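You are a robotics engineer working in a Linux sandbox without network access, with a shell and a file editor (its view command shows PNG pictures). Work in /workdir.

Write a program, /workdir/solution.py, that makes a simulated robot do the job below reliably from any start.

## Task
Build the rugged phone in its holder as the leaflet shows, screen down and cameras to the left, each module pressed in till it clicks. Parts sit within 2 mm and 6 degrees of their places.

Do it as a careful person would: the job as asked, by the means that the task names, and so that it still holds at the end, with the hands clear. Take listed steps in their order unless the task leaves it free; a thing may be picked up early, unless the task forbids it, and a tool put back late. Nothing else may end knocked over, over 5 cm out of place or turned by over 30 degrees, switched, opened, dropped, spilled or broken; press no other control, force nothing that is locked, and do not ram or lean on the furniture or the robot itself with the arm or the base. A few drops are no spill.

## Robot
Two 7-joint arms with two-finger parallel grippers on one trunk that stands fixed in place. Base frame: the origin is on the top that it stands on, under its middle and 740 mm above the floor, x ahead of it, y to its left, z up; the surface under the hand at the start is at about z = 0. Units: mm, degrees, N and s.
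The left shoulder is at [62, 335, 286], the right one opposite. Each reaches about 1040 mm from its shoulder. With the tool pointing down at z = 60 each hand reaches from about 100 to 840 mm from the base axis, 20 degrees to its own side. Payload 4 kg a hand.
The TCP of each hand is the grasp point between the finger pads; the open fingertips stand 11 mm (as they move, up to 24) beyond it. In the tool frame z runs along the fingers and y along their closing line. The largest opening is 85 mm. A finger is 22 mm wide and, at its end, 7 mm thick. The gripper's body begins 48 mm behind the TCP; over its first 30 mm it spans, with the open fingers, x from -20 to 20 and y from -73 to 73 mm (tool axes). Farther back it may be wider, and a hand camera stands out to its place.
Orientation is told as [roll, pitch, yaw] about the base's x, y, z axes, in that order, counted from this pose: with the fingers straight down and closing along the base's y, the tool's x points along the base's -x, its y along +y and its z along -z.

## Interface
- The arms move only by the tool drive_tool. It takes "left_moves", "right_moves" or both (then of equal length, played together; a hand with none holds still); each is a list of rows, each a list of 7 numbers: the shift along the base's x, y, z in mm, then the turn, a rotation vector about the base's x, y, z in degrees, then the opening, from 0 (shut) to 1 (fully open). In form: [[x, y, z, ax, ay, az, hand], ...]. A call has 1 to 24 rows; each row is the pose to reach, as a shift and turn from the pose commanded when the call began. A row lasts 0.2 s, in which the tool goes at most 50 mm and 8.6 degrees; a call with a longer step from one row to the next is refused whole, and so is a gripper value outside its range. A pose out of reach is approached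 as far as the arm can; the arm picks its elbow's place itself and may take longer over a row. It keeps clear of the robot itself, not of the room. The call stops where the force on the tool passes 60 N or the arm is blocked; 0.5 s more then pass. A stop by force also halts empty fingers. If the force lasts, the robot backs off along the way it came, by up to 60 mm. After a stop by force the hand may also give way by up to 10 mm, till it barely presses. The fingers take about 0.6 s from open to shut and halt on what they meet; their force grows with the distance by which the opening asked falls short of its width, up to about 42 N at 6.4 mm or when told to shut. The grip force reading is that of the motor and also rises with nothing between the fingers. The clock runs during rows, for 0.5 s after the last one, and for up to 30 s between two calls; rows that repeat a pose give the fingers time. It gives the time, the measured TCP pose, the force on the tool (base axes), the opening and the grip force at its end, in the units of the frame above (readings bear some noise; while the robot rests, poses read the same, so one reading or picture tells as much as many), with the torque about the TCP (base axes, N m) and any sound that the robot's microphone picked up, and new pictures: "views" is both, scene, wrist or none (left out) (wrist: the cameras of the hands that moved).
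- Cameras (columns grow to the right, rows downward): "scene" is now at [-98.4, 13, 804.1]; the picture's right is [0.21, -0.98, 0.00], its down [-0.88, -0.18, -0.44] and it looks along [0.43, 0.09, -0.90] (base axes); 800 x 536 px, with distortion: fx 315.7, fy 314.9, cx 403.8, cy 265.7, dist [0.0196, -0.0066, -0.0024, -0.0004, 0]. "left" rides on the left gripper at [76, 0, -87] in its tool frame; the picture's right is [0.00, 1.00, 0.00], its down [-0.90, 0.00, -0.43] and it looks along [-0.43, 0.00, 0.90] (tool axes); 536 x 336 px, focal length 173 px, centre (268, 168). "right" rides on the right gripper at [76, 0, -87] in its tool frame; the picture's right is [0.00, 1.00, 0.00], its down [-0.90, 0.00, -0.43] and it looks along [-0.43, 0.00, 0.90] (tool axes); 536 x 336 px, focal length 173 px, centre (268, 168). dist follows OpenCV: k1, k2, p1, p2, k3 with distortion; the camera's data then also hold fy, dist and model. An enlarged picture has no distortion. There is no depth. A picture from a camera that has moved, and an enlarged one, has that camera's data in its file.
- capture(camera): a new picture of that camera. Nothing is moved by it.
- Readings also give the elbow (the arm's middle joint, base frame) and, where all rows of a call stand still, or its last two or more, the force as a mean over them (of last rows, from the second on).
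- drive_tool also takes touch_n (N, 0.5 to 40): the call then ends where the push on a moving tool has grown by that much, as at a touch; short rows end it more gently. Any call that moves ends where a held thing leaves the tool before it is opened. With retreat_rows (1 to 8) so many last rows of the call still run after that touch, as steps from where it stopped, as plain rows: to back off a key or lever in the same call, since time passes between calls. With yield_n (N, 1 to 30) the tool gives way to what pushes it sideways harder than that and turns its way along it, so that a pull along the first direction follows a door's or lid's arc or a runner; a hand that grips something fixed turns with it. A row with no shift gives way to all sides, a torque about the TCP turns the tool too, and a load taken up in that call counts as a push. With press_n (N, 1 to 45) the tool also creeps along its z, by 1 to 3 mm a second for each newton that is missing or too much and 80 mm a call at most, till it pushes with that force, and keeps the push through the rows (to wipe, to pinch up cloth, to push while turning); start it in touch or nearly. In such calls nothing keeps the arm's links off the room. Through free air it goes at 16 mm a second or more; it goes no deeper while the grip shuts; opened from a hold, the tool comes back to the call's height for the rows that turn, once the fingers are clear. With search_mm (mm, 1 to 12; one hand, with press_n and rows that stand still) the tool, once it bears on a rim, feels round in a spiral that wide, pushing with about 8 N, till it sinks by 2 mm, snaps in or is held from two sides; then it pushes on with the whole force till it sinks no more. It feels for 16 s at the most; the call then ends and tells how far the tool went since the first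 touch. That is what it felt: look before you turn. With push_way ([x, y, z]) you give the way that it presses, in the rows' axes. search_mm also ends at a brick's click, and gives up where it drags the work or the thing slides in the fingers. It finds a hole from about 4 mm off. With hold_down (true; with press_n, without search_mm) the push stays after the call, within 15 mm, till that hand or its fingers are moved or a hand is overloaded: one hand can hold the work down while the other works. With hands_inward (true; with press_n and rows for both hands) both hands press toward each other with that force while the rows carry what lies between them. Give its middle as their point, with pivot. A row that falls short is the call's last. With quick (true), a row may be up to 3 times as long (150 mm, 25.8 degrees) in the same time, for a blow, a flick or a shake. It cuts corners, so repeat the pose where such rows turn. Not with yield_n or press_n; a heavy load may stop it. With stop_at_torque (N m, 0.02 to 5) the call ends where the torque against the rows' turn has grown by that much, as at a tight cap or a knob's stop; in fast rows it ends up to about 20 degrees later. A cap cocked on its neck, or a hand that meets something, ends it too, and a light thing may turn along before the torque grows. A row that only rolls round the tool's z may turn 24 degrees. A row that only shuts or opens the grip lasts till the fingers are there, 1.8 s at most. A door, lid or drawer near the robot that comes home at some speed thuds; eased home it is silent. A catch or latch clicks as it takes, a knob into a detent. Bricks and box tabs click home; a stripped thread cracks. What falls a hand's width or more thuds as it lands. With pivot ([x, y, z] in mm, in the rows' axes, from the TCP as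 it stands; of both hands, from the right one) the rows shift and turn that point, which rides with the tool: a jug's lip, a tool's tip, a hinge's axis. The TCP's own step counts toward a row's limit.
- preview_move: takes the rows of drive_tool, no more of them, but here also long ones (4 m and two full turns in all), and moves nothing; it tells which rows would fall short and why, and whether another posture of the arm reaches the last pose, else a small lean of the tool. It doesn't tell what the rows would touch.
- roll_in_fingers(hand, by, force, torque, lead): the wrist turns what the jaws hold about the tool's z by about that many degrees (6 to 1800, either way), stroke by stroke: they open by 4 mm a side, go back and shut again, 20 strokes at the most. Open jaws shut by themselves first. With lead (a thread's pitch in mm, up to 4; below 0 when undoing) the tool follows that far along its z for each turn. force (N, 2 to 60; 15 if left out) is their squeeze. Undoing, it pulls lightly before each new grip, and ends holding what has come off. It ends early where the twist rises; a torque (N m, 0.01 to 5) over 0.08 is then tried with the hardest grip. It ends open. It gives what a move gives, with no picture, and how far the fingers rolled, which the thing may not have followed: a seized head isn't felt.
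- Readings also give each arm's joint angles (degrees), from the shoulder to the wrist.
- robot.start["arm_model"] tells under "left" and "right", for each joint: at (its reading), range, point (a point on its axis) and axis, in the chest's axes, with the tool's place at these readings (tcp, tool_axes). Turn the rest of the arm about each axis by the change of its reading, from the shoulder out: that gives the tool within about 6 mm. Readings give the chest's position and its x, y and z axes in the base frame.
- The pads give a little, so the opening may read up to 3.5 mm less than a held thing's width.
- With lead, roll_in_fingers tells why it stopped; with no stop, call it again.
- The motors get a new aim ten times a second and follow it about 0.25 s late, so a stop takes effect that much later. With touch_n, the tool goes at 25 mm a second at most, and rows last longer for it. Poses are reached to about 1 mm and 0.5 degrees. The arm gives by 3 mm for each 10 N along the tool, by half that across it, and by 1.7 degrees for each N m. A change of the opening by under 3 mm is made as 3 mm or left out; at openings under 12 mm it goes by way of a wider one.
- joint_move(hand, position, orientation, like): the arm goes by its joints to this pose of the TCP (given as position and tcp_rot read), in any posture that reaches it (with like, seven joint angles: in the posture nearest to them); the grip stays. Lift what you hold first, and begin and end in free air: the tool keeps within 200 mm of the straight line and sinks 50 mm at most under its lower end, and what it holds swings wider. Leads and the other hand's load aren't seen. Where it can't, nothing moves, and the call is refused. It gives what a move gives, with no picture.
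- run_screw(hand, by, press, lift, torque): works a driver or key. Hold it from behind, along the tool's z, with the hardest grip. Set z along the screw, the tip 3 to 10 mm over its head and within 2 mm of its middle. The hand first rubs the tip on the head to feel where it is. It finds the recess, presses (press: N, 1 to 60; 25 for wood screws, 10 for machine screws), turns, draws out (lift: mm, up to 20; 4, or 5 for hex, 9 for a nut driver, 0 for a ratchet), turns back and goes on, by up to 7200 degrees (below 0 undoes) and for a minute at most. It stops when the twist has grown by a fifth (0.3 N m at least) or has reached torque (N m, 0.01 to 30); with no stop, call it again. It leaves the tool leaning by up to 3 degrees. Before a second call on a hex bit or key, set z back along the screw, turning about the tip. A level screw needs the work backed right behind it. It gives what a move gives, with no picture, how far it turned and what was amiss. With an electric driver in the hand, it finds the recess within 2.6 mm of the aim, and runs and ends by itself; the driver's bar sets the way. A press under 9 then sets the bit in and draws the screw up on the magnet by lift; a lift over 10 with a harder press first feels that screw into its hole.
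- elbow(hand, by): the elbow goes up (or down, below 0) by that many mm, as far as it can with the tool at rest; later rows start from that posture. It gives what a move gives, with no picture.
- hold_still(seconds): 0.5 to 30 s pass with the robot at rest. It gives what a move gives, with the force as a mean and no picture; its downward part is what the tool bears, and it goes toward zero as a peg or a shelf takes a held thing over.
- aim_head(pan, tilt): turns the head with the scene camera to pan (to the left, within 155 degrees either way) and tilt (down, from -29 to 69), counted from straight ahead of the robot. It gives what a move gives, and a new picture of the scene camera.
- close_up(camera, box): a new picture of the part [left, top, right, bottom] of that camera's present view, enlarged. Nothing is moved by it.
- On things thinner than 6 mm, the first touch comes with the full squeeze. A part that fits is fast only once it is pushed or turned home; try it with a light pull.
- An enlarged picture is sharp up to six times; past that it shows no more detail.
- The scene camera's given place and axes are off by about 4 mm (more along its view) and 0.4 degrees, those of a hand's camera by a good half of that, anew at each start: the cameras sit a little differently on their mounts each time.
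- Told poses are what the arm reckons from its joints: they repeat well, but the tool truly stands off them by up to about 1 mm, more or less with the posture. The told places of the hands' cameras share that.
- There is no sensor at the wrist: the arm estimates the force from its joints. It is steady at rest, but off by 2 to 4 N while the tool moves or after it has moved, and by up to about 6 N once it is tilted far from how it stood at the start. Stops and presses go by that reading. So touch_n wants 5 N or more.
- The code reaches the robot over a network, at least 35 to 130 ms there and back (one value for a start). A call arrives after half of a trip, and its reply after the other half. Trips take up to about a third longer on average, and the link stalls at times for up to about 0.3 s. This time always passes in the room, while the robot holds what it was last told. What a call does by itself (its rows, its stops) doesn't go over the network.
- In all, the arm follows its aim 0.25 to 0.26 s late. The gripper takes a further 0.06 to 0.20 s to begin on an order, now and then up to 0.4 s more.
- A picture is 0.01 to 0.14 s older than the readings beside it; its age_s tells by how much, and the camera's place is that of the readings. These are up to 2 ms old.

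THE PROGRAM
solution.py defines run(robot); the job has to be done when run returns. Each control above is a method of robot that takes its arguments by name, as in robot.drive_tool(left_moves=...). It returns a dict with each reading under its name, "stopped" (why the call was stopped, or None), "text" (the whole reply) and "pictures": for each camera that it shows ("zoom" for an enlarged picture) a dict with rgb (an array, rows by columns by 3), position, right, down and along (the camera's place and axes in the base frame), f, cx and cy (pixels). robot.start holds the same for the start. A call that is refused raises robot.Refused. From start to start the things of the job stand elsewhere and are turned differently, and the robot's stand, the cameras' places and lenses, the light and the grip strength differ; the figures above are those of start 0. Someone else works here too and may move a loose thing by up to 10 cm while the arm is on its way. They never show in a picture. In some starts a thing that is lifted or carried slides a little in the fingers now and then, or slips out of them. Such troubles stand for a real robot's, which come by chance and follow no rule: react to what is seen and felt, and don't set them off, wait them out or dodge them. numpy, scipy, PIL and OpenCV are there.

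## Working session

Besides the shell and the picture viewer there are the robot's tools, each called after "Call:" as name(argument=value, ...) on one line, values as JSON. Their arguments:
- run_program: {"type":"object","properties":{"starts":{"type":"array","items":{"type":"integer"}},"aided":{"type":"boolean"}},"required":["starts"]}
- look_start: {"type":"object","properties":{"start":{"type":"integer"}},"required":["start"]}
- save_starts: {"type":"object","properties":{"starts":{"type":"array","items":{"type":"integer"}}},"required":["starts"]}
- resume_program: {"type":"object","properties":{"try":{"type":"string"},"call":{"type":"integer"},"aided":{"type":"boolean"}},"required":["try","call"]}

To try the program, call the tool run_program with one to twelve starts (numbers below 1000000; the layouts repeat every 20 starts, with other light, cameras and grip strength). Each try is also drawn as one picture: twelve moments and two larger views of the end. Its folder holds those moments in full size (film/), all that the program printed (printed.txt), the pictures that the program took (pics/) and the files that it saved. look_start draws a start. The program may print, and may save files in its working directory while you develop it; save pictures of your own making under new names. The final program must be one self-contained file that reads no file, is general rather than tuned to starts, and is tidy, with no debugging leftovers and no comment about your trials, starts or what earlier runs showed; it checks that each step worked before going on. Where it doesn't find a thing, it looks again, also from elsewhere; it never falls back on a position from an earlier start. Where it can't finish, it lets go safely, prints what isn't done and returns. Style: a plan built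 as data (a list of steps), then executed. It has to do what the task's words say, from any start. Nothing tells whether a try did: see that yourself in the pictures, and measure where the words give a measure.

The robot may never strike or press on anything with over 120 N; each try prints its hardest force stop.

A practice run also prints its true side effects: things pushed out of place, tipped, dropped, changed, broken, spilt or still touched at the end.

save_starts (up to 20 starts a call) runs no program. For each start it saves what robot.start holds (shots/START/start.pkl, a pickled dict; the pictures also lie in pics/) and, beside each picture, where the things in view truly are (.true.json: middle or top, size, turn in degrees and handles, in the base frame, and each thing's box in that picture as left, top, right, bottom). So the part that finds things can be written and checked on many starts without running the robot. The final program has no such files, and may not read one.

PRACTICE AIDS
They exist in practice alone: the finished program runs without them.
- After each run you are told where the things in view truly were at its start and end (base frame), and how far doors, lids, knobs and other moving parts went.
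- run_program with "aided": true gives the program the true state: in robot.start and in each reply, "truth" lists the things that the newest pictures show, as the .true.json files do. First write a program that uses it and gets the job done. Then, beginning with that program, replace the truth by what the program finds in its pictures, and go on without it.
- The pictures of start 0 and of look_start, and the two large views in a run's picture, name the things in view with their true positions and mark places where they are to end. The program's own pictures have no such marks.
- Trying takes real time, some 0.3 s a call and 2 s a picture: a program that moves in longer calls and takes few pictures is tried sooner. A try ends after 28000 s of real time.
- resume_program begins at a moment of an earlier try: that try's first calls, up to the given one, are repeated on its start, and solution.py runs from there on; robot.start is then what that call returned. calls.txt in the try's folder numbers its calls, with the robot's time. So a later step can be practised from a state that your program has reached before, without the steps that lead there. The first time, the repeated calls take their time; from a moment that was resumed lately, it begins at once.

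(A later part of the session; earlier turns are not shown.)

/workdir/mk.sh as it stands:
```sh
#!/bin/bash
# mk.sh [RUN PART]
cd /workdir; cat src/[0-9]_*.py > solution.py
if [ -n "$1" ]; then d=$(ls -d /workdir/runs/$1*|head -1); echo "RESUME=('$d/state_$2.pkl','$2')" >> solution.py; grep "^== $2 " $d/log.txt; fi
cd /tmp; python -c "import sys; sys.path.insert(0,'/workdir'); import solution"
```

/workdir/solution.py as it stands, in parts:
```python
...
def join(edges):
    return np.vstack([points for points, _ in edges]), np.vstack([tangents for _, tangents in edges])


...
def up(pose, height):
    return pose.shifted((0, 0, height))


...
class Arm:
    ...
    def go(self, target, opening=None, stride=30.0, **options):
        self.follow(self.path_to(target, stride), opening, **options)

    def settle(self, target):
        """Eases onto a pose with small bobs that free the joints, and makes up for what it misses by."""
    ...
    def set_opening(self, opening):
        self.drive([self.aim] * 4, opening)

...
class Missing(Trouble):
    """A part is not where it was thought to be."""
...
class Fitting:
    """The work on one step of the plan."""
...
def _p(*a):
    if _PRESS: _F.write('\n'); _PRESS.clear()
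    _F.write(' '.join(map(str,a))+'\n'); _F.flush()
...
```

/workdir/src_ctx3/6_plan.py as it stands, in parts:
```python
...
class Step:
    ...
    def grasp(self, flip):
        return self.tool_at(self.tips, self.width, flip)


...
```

Call:
run_program(starts=[40,41,42,43,44,45,46,47,48,49,50,51])

```text
start 40: the program ran to its end; ended at 1275 s after 839 calls; force stops 0; side effects: none; picture: runs/035_start40/film.png
truly, at the start (base frame, mm): screen frame middle [247.0, -41.0, 16.0], turned -91.0 degrees; vibration coin motor middle [181.0, 245.0, 15.0], turned -108.0 degrees; earpiece middle [254.0, 281.0, 16.0], turned -111.0 degrees; antenna block middle [302.0, 216.0, 16.0], turned -110.0 degrees; main board middle [304.0, -188.0, 16.0], turned -88.0 degrees; charge board middle [314.0, 267.0, 16.0], turned -99.0 degrees; loudspeaker middle [157.0, 144.0, 16.0], turned -102.0 degrees; copper shield middle [290.0, 166.0, 15.0], turned -105.0 degrees; card module middle [169.0, 195.0, 15.0], turned -98.0 degrees; large camera middle [241.0, 231.0, 17.0], turned -105.0 degrees; medium camera middle [193.0, 296.0, 16.0], turned -111.0 degrees; small camera middle [277.0, 115.0, 16.0], turned -103.0 degrees; phone cell middle [220.0, -189.0, 17.0], turned -90.0 degrees; charging coil middle [218.0, -265.0, 14.0], turned -87.0 degrees; red power link middle [228.0, 174.0, 17.0], turned -104.0 degrees; orange bridge ribbon middle [298.0, -292.0, 17.0], turned -91.0 degrees
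truly, at the end (base frame, mm): screen frame middle [373.0, -20.0, 23.0], turned -90.0 degrees; earpiece middle [373.0, 47.0, 27.0], turned -90.0 degrees; antenna block middle [391.0, 47.0, 27.0], turned -90.0 degrees; main board middle [373.0, 15.0, 27.0], turned -90.0 degrees; charge board middle [386.0, -79.0, 27.0], turned -91.0 degrees; copper shield middle [390.0, 11.0, 28.0], turned -90.0 degrees; small camera middle [389.0, 31.0, 29.0], turned -90.0 degrees; orange bridge ribbon middle [385.0, -39.0, 29.0], turned -90.0 degrees; green back cover middle [373.0, -20.0, 31.0], turned -90.0 degrees; camera window middle [373.0, 31.0, 38.0], turned -90.0 degrees; fingerprint reader middle [373.0, 4.0, 38.0], turned -104.0 degrees; orange finger grip middle [373.0, -48.0, 38.0], turned -90.0 degrees

start 41: the program ran to its end; ended at 1227 s after 843 calls; force stops 0; side effects: none; picture: runs/035_start41/film.png
truly, at the start (base frame, mm): screen frame middle [240.0, 130.0, 16.0], turned -67.0 degrees; earpiece middle [274.0, 520.0, 16.0], turned -108.0 degrees; antenna block middle [324.0, 457.0, 16.0], turned -108.0 degrees; main board middle [349.0, -25.0, 16.0], turned -95.0 degrees; charge board middle [334.0, 508.0, 16.0], turned -97.0 degrees; loudspeaker middle [182.0, 379.0, 16.0], turned -100.0 degrees; copper shield middle [314.0, 406.0, 15.0], turned -103.0 degrees; large camera middle [263.0, 469.0, 17.0], turned -102.0 degrees; small camera middle [304.0, 355.0, 16.0], turned -101.0 degrees; phone cell middle [265.0, -17.0, 17.0], turned -96.0 degrees; charging coil middle [254.0, -92.0, 14.0], turned -93.0 degrees; red power link middle [252.0, 412.0, 17.0], turned -102.0 degrees; orange bridge ribbon middle [331.0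, -128.0, 17.0], turned -97.0 degrees; green back cover middle [464.0, 255.0, 7.0], turned -73.0 degrees; camera window middle [262.0, -155.0, 15.0], turned -91.0 degrees; fingerprint reader middle [243.0, 367.0, 15.0], turned -107.0 degrees
truly, at the end (base frame, mm): screen frame middle [373.0, 180.0, 23.0], turned -90.0 degrees; earpiece middle [373.0, 248.0, 27.0], turned -90.0 degrees; antenna block middle [391.0, 248.0, 27.0], turned -90.0 degrees; charge board middle [386.0, 122.0, 27.0], turned -90.0 degrees; copper shield middle [390.0, 212.0, 28.0], turned -90.0 degrees; large camera middle [356.0, 231.0, 29.0], turned -89.0 degrees; small camera middle [389.0, 231.0, 29.0], turned -92.0 degrees; green back cover middle [373.0, 180.0, 31.0], turned -90.0 degrees; camera window middle [373.0, 231.0, 38.0], turned -90.0 degrees; fingerprint reader middle [373.0, 204.0, 38.0], turned -97.0 degrees; orange finger grip middle [373.0, 152.0, 38.0], turned -90.0 degrees

start 42: the program ran to its end; ended at 1594 s after 1013 calls; force stops 0; side effects: none; picture: runs/035_start42/film.png
truly, at the start (base frame, mm): screen frame middle [247.0, -31.0, 16.0], turned -104.0 degrees; vibration coin motor middle [202.0, 218.0, 15.0], turned -76.0 degrees; earpiece middle [244.0, 287.0, 16.0], turned -79.0 degrees; antenna block middle [319.0, 257.0, 16.0], turned -79.0 degrees; main board middle [296.0, -245.0, 16.0], turned -88.0 degrees; charge board middle [303.0, 306.0, 16.0], turned -67.0 degrees; loudspeaker middle [234.0, 119.0, 16.0], turned -70.0 degrees; copper shield middle [336.0, 207.0, 15.0], turned -74.0 degrees; card module middle [218.0, 168.0, 15.0], turned -66.0 degrees; large camera middle [261.0, 237.0, 17.0], turned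 -73.0 degrees; medium camera middle [185.0, 267.0, 16.0], turned -79.0 degrees; small camera middle [352.0, 158.0, 16.0], turned -71.0 degrees; phone cell middle [212.0, -247.0, 17.0], turned -89.0 degrees; charging coil middle [210.0, -323.0, 14.0], turned -86.0 degrees; red power link middle [279.0, 182.0, 17.0], turned -72.0 degrees; orange bridge ribbon middle [291.0, -349.0, 17.0], turned -90.0 degrees
truly, at the end (base frame, mm): screen frame middle [373.0, -20.0, 23.0], turned -90.0 degrees; copper shield middle [390.0, 11.0, 28.0], turned 90.0 degrees; small camera middle [389.0, 31.0, 29.0], turned -87.0 degrees; green back cover middle [373.0, -20.0, 31.0], turned -90.0 degrees; camera window middle [373.0, 31.0, 38.0], turned -90.0 degrees; fingerprint reader middle [373.0, 4.0, 38.0], turned -68.0 degrees; orange finger grip middle [373.0, -48.0, 38.0], turned -90.0 degrees

start 43: the program ran to its end; ended at 1185 s after 799 calls; force stops 0; side effects: none; picture: runs/035_start43/film.png
truly, at the start (base frame, mm): screen frame middle [186.0, 244.0, 16.0], turned -81.0 degrees; earpiece middle [363.0, 535.0, 16.0], turned -89.0 degrees; main board middle [290.0, -32.0, 16.0], turned -118.0 degrees; charge board middle [424.0, 544.0, 16.0], turned -77.0 degrees; loudspeaker middle [324.0, 371.0, 16.0], turned -80.0 degrees; copper shield middle [439.0, 441.0, 15.0], turned -84.0 degrees; card module middle [317.0, 423.0, 15.0], turned -76.0 degrees; large camera middle [371.0, 483.0, 17.0], turned -83.0 degrees; medium camera middle [302.0, 526.0, 16.0], turned -89.0 degrees; phone cell middle [216.0, 9.0, 17.0], turned -120.0 degrees; charging coil middle [176.0, -55.0, 14.0], turned -117.0 degrees; red power link middle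 [379.0, 426.0, 17.0], turned -82.0 degrees; orange bridge ribbon middle [232.0, -119.0, 17.0], turned -121.0 degrees; green back cover middle [430.0, 211.0, 7.0], turned -96.0 degrees; camera window middle [158.0, -116.0, 15.0], turned -115.0 degrees; fingerprint reader middle [386.0, 380.0, 15.0], turned -88.0 degrees
truly, at the end (base frame, mm): screen frame middle [323.0, 180.0, 23.0], turned -90.0 degrees; main board middle [323.0, 215.0, 27.0], turned -90.0 degrees; charge board middle [336.0, 121.0, 27.0], turned -90.0 degrees; loudspeaker middle [310.0, 121.0, 27.0], turned -90.0 degrees; copper shield middle [340.0, 211.0, 28.0], turned -90.0 degrees; card module middle [306.0, 211.0, 28.0], turned -90.0 degrees; large camera middle [306.0, 230.0, 29.0], turned -90.0 degrees; medium camera middle [323.0, 231.0, 29.0], turned -90.0 degrees; phone cell middle [323.0, 162.0, 28.0], turned -90.0 degrees; red power link middle [310.0, 190.0, 29.0], turned -90.0 degrees; green back cover middle [323.0, 180.0, 31.0], turned -90.0 degrees; camera window middle [323.0, 231.0, 38.0], turned -90.0 degrees; fingerprint reader middle [323.0, 204.0, 38.0], turned -77.0 degrees; orange finger grip middle [323.0, 152.0, 38.0], turned -90.0 degrees

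start 44: the program ran to its end; ended at 1137 s after 809 calls; force stops 0; side effects: none; picture: runs/035_start44/film.png
truly, at the start (base frame, mm): screen frame middle [220.0, -3.0, 16.0], turned -95.0 degrees; earpiece middle [348.0, 335.0, 16.0], turned -112.0 degrees; antenna block middle [395.0, 268.0, 16.0], turned -112.0 degrees; main board middle [367.0, -212.0, 16.0], turned -116.0 degrees; charge board middle [408.0, 319.0, 16.0], turned -101.0 degrees; loudspeaker middle [248.0, 200.0, 16.0], turned -104.0 degrees; copper shield middle [381.0, 218.0, 15.0], turned -107.0 degrees; card module middle [261.0, 250.0, 15.0], turned -100.0 degrees; large camera middle [335.0, 284.0, 17.0], turned -106.0 degrees; medium camera middle [288.0, 351.0, 16.0], turned -112.0 degrees; small camera middle [368.0, 168.0, 16.0], turned -105.0 degrees; phone cell middle [292.0, -174.0, 17.0], turned -117.0 degrees; charging coil middle [255.0, -240.0, 14.0], turned -115.0 degrees; red power link middle [320.0, 228.0, 17.0], turned -105.0 degrees; orange bridge ribbon middle [314.0, -301.0, 17.0], turned -119.0 degrees; green back cover middle [469.0, 32.0, 7.0], turned -81.0 degrees
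truly, at the end (base frame, mm): screen frame middle [373.0, 30.0, 23.0], turned -90.0 degrees; earpiece middle [373.0, 97.0, 27.0], turned -90.0 degrees; main board middle [373.0, 65.0, 27.0], turned -90.0 degrees; charge board middle [386.0, -29.0, 27.0], turned -90.0 degrees; loudspeaker middle [360.0, -29.0, 27.0], turned -90.0 degrees; copper shield middle [390.0, 61.0, 28.0], turned -90.0 degrees; card module middle [356.0, 61.0, 28.0], turned -90.0 degrees; large camera middle [356.0, 81.0, 29.0], turned -89.0 degrees; medium camera middle [373.0, 81.0, 29.0], turned -90.0 degrees; phone cell middle [373.0, 12.0, 28.0], turned -90.0 degrees; charging coil middle [363.0, 6.0, 32.0], turned -90.0 degrees; red power link middle [359.0, 40.0, 29.0], turned -90.0 degrees; orange bridge ribbon middle [385.0, 12.0, 29.0], turned -90.0 degrees; green back cover middle [373.0, 30.0, 31.0], turned -90.0 degrees; camera window middle [373.0, 81.0, 38.0], turned -90.0 degrees; fingerprint reader middle [373.0, 54.0, 38.0], turned -101.0 degrees

start 45: the program ran to its end; ended at 1285 s after 908 calls; force stops 0; side effects: none; picture: runs/035_start45/film.png
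truly, at the start (base frame, mm): screen frame middle [228.0, -21.0, 16.0], turned -74.0 degrees; vibration coin motor middle [350.0, 256.0, 15.0], turned -80.0 degrees; earpiece middle [397.0, 321.0, 16.0], turned -83.0 degrees; antenna block middle [470.0, 286.0, 16.0], turned -83.0 degrees; main board middle [301.0, -248.0, 16.0], turned -77.0 degrees; charge board middle [457.0, 337.0, 16.0], turned -71.0 degrees; loudspeaker middle [375.0, 155.0, 16.0], turned -74.0 degrees; copper shield middle [483.0, 236.0, 15.0], turned -78.0 degrees; card module middle [362.0, 205.0, 15.0], turned -70.0 degrees; large camera middle [410.0, 271.0, 17.0], turned -77.0 degrees; medium camera middle [337.0, 306.0, 16.0], turned -83.0 degrees; small camera middle [495.0, 186.0, 16.0], turned -75.0 degrees; phone cell middle [219.0, -265.0, 17.0], turned -79.0 degrees; charging coil middle [231.0, -340.0, 14.0], turned -76.0 degrees; red power link middle [424.0, 215.0, 17.0], turned -76.0 degrees; orange bridge ribbon middle [315.0, -351.0, 17.0], turned -80.0 degrees
truly, at the end (base frame, mm): screen frame middle [373.0, -20.0, 23.0], turned -90.0 degrees; vibration coin motor middle [355.0, 48.0, 26.0], turned -72.0 degrees; earpiece middle [373.0, 48.0, 27.0], turned -90.0 degrees; antenna block middle [391.0, 48.0, 27.0], turned -91.0 degrees; main board middle [373.0, 16.0, 27.0], turned -90.0 degrees; charge board middle [386.0, -78.0, 27.0], turned -90.0 degrees; loudspeaker middle [360.0, -78.0, 27.0], turned -90.0 degrees; copper shield middle [390.0, 12.0, 28.0], turned -90.0 degrees; card module middle [356.0, 12.0, 28.0], turned -90.0 degrees; large camera middle [356.0, 31.0, 29.0], turned -89.0 degrees; medium camera middle [373.0, 31.0, 29.0], turned -90.0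 degrees; red power link middle [359.0, -9.0, 29.0], turned -90.0 degrees; green back cover middle [373.0, -20.0, 31.0], turned -90.0 degrees; camera window middle [373.0, 31.0, 38.0], turned -90.0 degrees; fingerprint reader middle [373.0, 4.0, 38.0], turned -77.0 degrees; orange finger grip middle [373.0, -48.0, 38.0], turned -90.0 degrees

start 46: the program ran to its end; ended at 1354 s after 890 calls; force stops 0; side effects: none; picture: runs/035_start46/film.png
truly, at the start (base frame, mm): screen frame middle [209.0, -41.0, 16.0], turned -108.0 degrees; earpiece middle [245.0, 315.0, 16.0], turned -73.0 degrees; antenna block middle [323.0, 293.0, 16.0], turned -73.0 degrees; main board middle [363.0, -236.0, 16.0], turned -85.0 degrees; charge board middle [302.0, 340.0, 16.0], turned -61.0 degrees; loudspeaker middle [253.0, 147.0, 16.0], turned -64.0 degrees; copper shield middle [345.0, 246.0, 15.0], turned -68.0 degrees; card module middle [232.0, 194.0, 15.0], turned -60.0 degrees; large camera middle [267.0, 267.0, 17.0], turned -67.0 degrees; medium camera middle [189.0, 289.0, 16.0], turned -73.0 degrees; phone cell middle [279.0, -242.0, 17.0], turned -87.0 degrees; charging coil middle [280.0, -318.0, 14.0], turned -84.0 degrees; red power link middle [291.0, 215.0, 17.0], turned -66.0 degrees; orange bridge ribbon middle [362.0, -340.0, 17.0], turned -88.0 degrees; green back cover middle [462.0, 15.0, 7.0], turned -83.0 degrees; camera window middle [298.0, -379.0, 15.0], turned -82.0 degrees
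truly, at the end (base frame, mm): screen frame middle [373.0, -20.0, 23.0], turned -90.0 degrees; earpiece middle [373.0, 48.0, 27.0], turned -90.0 degrees; antenna block middle [391.0, 48.0, 27.0], turned -90.0 degrees; main board middle [373.0, 16.0, 27.0], turned -90.0 degrees; charge board middle [386.0, -78.0, 27.0], turned -90.0 degrees; loudspeaker middle [360.0, -78.0, 27.0], turned -90.0 degrees; copper shield middle [390.0, 12.0, 28.0], turned -90.0 degrees; large camera middle [356.0, 31.0, 29.0], turned -89.0 degrees; phone cell middle [373.0, -38.0, 28.0], turned -90.0 degrees; charging coil middle [363.0, -44.0, 32.0], turned -90.0 degrees; red power link middle [359.0, -9.0, 29.0], turned -90.0 degrees; orange bridge ribbon middle [385.0, -38.0, 29.0], turned -90.0 degrees; green back cover middle [373.0, -20.0, 31.0], turned -90.0 degrees; camera window middle [373.0, 31.0, 38.0], turned -90.0 degrees; fingerprint reader middle [373.0, 4.0, 38.0], turned -60.0 degrees; orange finger grip middle [373.0, -48.0, 38.0], turned -90.0 degrees

start 47: the program ran to its end; ended at 1241 s after 826 calls; force stops 0; side effects: none; picture: runs/035_start47/film.png
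truly, at the start (base frame, mm): screen frame middle [212.0, 200.0, 16.0], turned -64.0 degrees; earpiece middle [304.0, 519.0, 16.0], turned -126.0 degrees; antenna block middle [332.0, 444.0, 16.0], turned -126.0 degrees; main board middle [232.0, -20.0, 16.0], turned -77.0 degrees; charge board middle [358.0, 489.0, 16.0], turned -115.0 degrees; loudspeaker middle [173.0, 413.0, 16.0], turned -118.0 degrees; copper shield middle [307.0, 398.0, 15.0], turned -121.0 degrees; card module middle [199.0, 459.0, 15.0], turned -114.0 degrees; large camera middle [278.0, 474.0, 17.0], turned -120.0 degrees; medium camera middle [249.0, 549.0, 16.0], turned -127.0 degrees; small camera middle [282.0, 353.0, 16.0], turned -119.0 degrees; phone cell middle [150.0, -38.0, 17.0], turned -79.0 degrees; charging coil middle [162.0, -113.0, 14.0], turned -76.0 degrees; red power link middle [250.0, 423.0, 17.0], turned -120.0 degrees; orange bridge ribbon middle [246.0, -124.0, 17.0], turned -80.0 degrees; green back cover middle [484.0, 125.0, 7.0], turned -95.0 degrees
truly, at the end (base frame, mm): screen frame middle [373.0, 180.0, 23.0], turned -90.0 degrees; charge board middle [386.0, 122.0, 27.0], turned -90.0 degrees; loudspeaker middle [360.0, 122.0, 27.0], turned -90.0 degrees; copper shield middle [390.0, 212.0, 28.0], turned -90.0 degrees; card module middle [356.0, 212.0, 28.0], turned -90.0 degrees; large camera middle [356.0, 231.0, 29.0], turned -91.0 degrees; medium camera middle [373.0, 231.0, 29.0], turned -88.0 degrees; red power link middle [359.0, 191.0, 29.0], turned -90.0 degrees; green back cover middle [373.0, 180.0, 31.0], turned -90.0 degrees; camera window middle [373.0, 231.0, 38.0], turned -90.0 degrees; fingerprint reader middle [373.0, 204.0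, 38.0], turned -119.0 degrees; orange finger grip middle [373.0, 152.0, 38.0], turned -90.0 degrees

start 48: the program ran to its end; ended at 1674 s after 1133 calls; force stops 0; side effects: none; picture: runs/035_start48/film.png
truly, at the start (base frame, mm): screen frame middle [214.0, -9.0, 16.0], turned -104.0 degrees; earpiece middle [364.0, 289.0, 16.0], turned -123.0 degrees; antenna block middle [397.0, 216.0, 16.0], turned -123.0 degrees; main board middle [286.0, -206.0, 16.0], turned -66.0 degrees; charge board middle [420.0, 262.0, 16.0], turned -111.0 degrees; loudspeaker middle [240.0, 176.0, 16.0], turned -114.0 degrees; copper shield middle [375.0, 169.0, 15.0], turned -118.0 degrees; card module middle [263.0, 223.0, 15.0], turned -110.0 degrees; large camera middle [341.0, 242.0, 17.0], turned -117.0 degrees; medium camera middle [308.0, 316.0, 16.0], turned -123.0 degrees; small camera middle [352.0, 122.0, 16.0], turned -115.0 degrees; phone cell middle [209.0, -239.0, 17.0], turned -68.0 degrees; charging coil middle [235.0, -311.0, 14.0], turned -65.0 degrees; red power link middle [316.0, 190.0, 17.0], turned -116.0 degrees; orange bridge ribbon middle [319.0, -305.0, 17.0], turned -69.0 degrees; green back cover middle [486.0, -42.0, 7.0], turned -98.0 degrees
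truly, at the end (base frame, mm): screen frame middle [373.0, -20.0, 23.0], turned -90.0 degrees; earpiece middle [373.0, 47.0, 27.0], turned -90.0 degrees; antenna block middle [391.0, 47.0, 27.0], turned -90.0 degrees; charge board middle [386.0, -79.0, 27.0], turned -90.0 degrees; copper shield middle [390.0, 11.0, 28.0], turned -90.0 degrees; large camera middle [356.0, 31.0, 29.0], turned -89.0 degrees; small camera middle [389.0, 30.0, 29.0], turned -90.0 degrees; green back cover middle [373.0, -20.0, 31.0], turned -90.0 degrees; camera window middle [373.0, 31.0, 38.0], turned -90.0 degrees; fingerprint reader middle [373.0, 4.0, 38.0], turned 149.0 degrees; orange finger grip middle [373.0, -48.0, 38.0], turned -90.0 degrees

start 49: the program ran to its end; ended at 1270 s after 841 calls; force stops 0; side effects: none; picture: runs/035_start49/film.png
truly, at the start (base frame, mm): screen frame middle [138.0, -112.0, 16.0], turned -17.0 degrees; earpiece middle [82.0, 191.0, 16.0], turned -50.0 degrees; main board middle [382.0, -242.0, 16.0], turned -83.0 degrees; charge board middle [124.0, 237.0, 16.0], turned -38.0 degrees; loudspeaker middle [156.0, 40.0, 16.0], turned -41.0 degrees; copper shield middle [201.0, 167.0, 15.0], turned -44.0 degrees; card module middle [117.0, 76.0, 15.0], turned -37.0 degrees; large camera middle [121.0, 156.0, 17.0], turned -44.0 degrees; medium camera middle [40.0, 146.0, 16.0], turned -50.0 degrees; phone cell middle [298.0, -250.0, 17.0], turned -85.0 degrees; charging coil middle [302.0, -326.0, 14.0], turned -82.0 degrees; red power link middle [163.0, 117.0, 17.0], turned -43.0 degrees; orange bridge ribbon middle [385.0, -346.0, 17.0], turned -86.0 degrees; green back cover middle [350.0, 35.0, 7.0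], turned -55.0 degrees; camera window middle [322.0, -387.0, 15.0], turned -80.0 degrees; orange finger grip middle [436.0, -341.0, 15.0], turned -83.0 degrees
truly, at the end (base frame, mm): screen frame middle [278.0, -33.0, 23.0], turned -45.0 degrees; main board middle [253.0, -8.0, 27.0], turned -45.0 degrees; phone cell middle [291.0, -46.0, 28.0], turned -45.0 degrees; charging coil middle [288.0, -57.0, 32.0], turned -46.0 degrees; orange bridge ribbon middle [299.0, -38.0, 29.0], turned -45.0 degrees; green back cover middle [278.0, -33.0, 31.0], turned -45.0 degrees; camera window middle [242.0, 3.0, 38.0], turned -45.0 degrees; fingerprint reader middle [261.0, -16.0, 38.0], turned -38.0 degrees; orange finger grip middle [298.0, -53.0, 38.0], turned -45.0 degrees

start 50: the program ran to its end; ended at 1264 s after 850 calls; force stops 0; side effects: none; picture: runs/035_start50/film.png
truly, at the start (base frame, mm): screen frame middle [252.0, -71.0, 16.0], turned -70.0 degrees; earpiece middle [277.0, 326.0, 16.0], turned -74.0 degrees; antenna block middle [354.0, 303.0, 16.0], turned -74.0 degrees; main board middle [365.0, -260.0, 16.0], turned -84.0 degrees; charge board middle [334.0, 350.0, 16.0], turned -63.0 degrees; loudspeaker middle [281.0, 158.0, 16.0], turned -65.0 degrees; copper shield middle [375.0, 255.0, 15.0], turned -69.0 degrees; card module middle [261.0, 206.0, 15.0], turned -61.0 degrees; large camera middle [297.0, 278.0, 17.0], turned -68.0 degrees; medium camera middle [220.0, 302.0, 16.0], turned -74.0 degrees; small camera middle [395.0, 207.0, 16.0], turned -66.0 degrees; phone cell middle [282.0, -268.0, 17.0], turned -86.0 degrees; charging coil middle [284.0, -344.0, 14.0], turned -83.0 degrees; red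 power link middle [320.0, 225.0, 17.0], turned -67.0 degrees; orange bridge ribbon middle [366.0, -365.0, 17.0], turned -87.0 degrees; green back cover middle [473.0, 0.0, 7.0], turned -86.0 degrees
truly, at the end (base frame, mm): screen frame middle [373.0, -20.0, 23.0], turned -90.0 degrees; antenna block middle [391.0, 48.0, 27.0], turned -90.0 degrees; main board middle [373.0, 16.0, 27.0], turned -90.0 degrees; charge board middle [386.0, -78.0, 27.0], turned -89.0 degrees; copper shield middle [390.0, 12.0, 28.0], turned -90.0 degrees; small camera middle [389.0, 31.0, 29.0], turned -91.0 degrees; orange bridge ribbon middle [385.0, -38.0, 29.0], turned -90.0 degrees; green back cover middle [373.0, -20.0, 31.0], turned -90.0 degrees; camera window middle [373.0, 31.0, 38.0], turned -90.0 degrees; fingerprint reader middle [373.0, 4.0, 38.0], turned -66.0 degrees; orange finger grip middle [373.0, -48.0, 38.0], turned -90.0 degrees

start 51: the program ran to its end; ended at 1218 s after 836 calls; force stops 0; side effects: none; picture: runs/035_start51/film.png
truly, at the start (base frame, mm): screen frame middle [231.0, -71.0, 16.0], turned -102.0 degrees; earpiece middle [240.0, 326.0, 16.0], turned -65.0 degrees; antenna block middle [320.0, 316.0, 16.0], turned -64.0 degrees; main board middle [286.0, -242.0, 16.0], turned -74.0 degrees; charge board middle [292.0, 359.0, 16.0], turned -53.0 degrees; loudspeaker middle [272.0, 161.0, 16.0], turned -56.0 degrees; copper shield middle [348.0, 272.0, 15.0], turned -59.0 degrees; card module middle [244.0, 205.0, 15.0], turned -52.0 degrees; large camera middle [268.0, 282.0, 17.0], turned -58.0 degrees; medium camera middle [188.0, 292.0, 16.0], turned -65.0 degrees; small camera middle [376.0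, 228.0, 16.0], turned -57.0 degrees; phone cell middle [205.0, -263.0, 17.0], turned -76.0 degrees; charging coil middle [220.0, -338.0, 14.0], turned -73.0 degrees; red power link middle [299.0, 233.0, 17.0], turned -58.0 degrees; orange bridge ribbon middle [304.0, -344.0, 17.0], turned -77.0 degrees; green back cover middle [469.0, -35.0, 7.0], turned -91.0 degrees
truly, at the end (base frame, mm): screen frame middle [373.0, -20.0, 23.0], turned -90.0 degrees; antenna block middle [391.0, 48.0, 27.0], turned -90.0 degrees; main board middle [373.0, 16.0, 27.0], turned -89.0 degrees; charge board middle [386.0, -78.0, 27.0], turned -90.0 degrees; loudspeaker middle [360.0, -78.0, 27.0], turned -90.0 degrees; copper shield middle [390.0, 12.0, 28.0], turned -90.0 degrees; large camera middle [356.0, 31.0, 29.0], turned -88.0 degrees; small camera middle [389.0, 31.0, 29.0], turned -90.0 degrees; red power link middle [360.0, -9.0, 29.0], turned -90.0 degrees; orange bridge ribbon middle [386.0, -38.0, 29.0], turned -90.0 degrees; green back cover middle [373.0, -20.0, 31.0], turned -90.0 degrees; camera window middle [373.0, 31.0, 38.0], turned -90.0 degrees; fingerprint reader middle [373.0, 4.0, 38.0], turned -57.0 degrees; orange finger grip middle [373.0, -48.0, 38.0], turned -90.0 degrees
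```

```bash
cd /workdir && python dev/ev.py 035
```

```text
## 035_start40 20 steps END real 1451
   frame : SLIP L0 z21 .86 press
## 035_start41 20 steps END real 1413
   reader : SLIP L0 z12 .96 OK
## 035_start42 20 steps END real 1737
   frame : SLIP L0 z14 t10 .90 grip press
   charge : SLIP L0 z13 .78 OK
   shield : SLIP L1 z8 .83 !ad to be drawn into the open L1 z-1 t9 .58 ? L3 z12 .56 ? L0 z-15 .22 ? L1 z-0 .66 TURN L3 z1 .77 top.00 TURN L0 z0 .84 OK
## 035_start43 20 steps END real 1379
## 035_start44 20 steps END real 1322
## 035_start45 20 steps END real 1457
   small : !it did not click L0 z27 .85 L0 z27 .82 !it lies beside its seat L0 z27 .86 OK
## 035_start46 20 steps END real 1519
   charge : SLIP L0 z12 .84 SLIP L0 z12 .83 OK
## 035_start47 20 steps END real 1461
## 035_start48 20 steps END real 1726
   reader : SLIP L0 z14 .98 SLIP L0 z14 .97 !ad to be drawn into the open L1 z6 .76 L1 z5 .86 L1 z5 .90 TURN L0 z1 .96 grip !the fingers missed it ?n L1 z2 t4 .36 ? L1 z1 t4 .33 ? L0 z1 .97 SLIP L0 z0 .96 !ad to be drawn into the open L0 z1 .91 SLIP L0 z1 .94 OK
## 035_start49 20 steps END real 1491
## 035_start50 20 steps END real 1454
   reader : SLIP L0 z13 .80 OK
## 035_start51 20 steps END real 1445
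```

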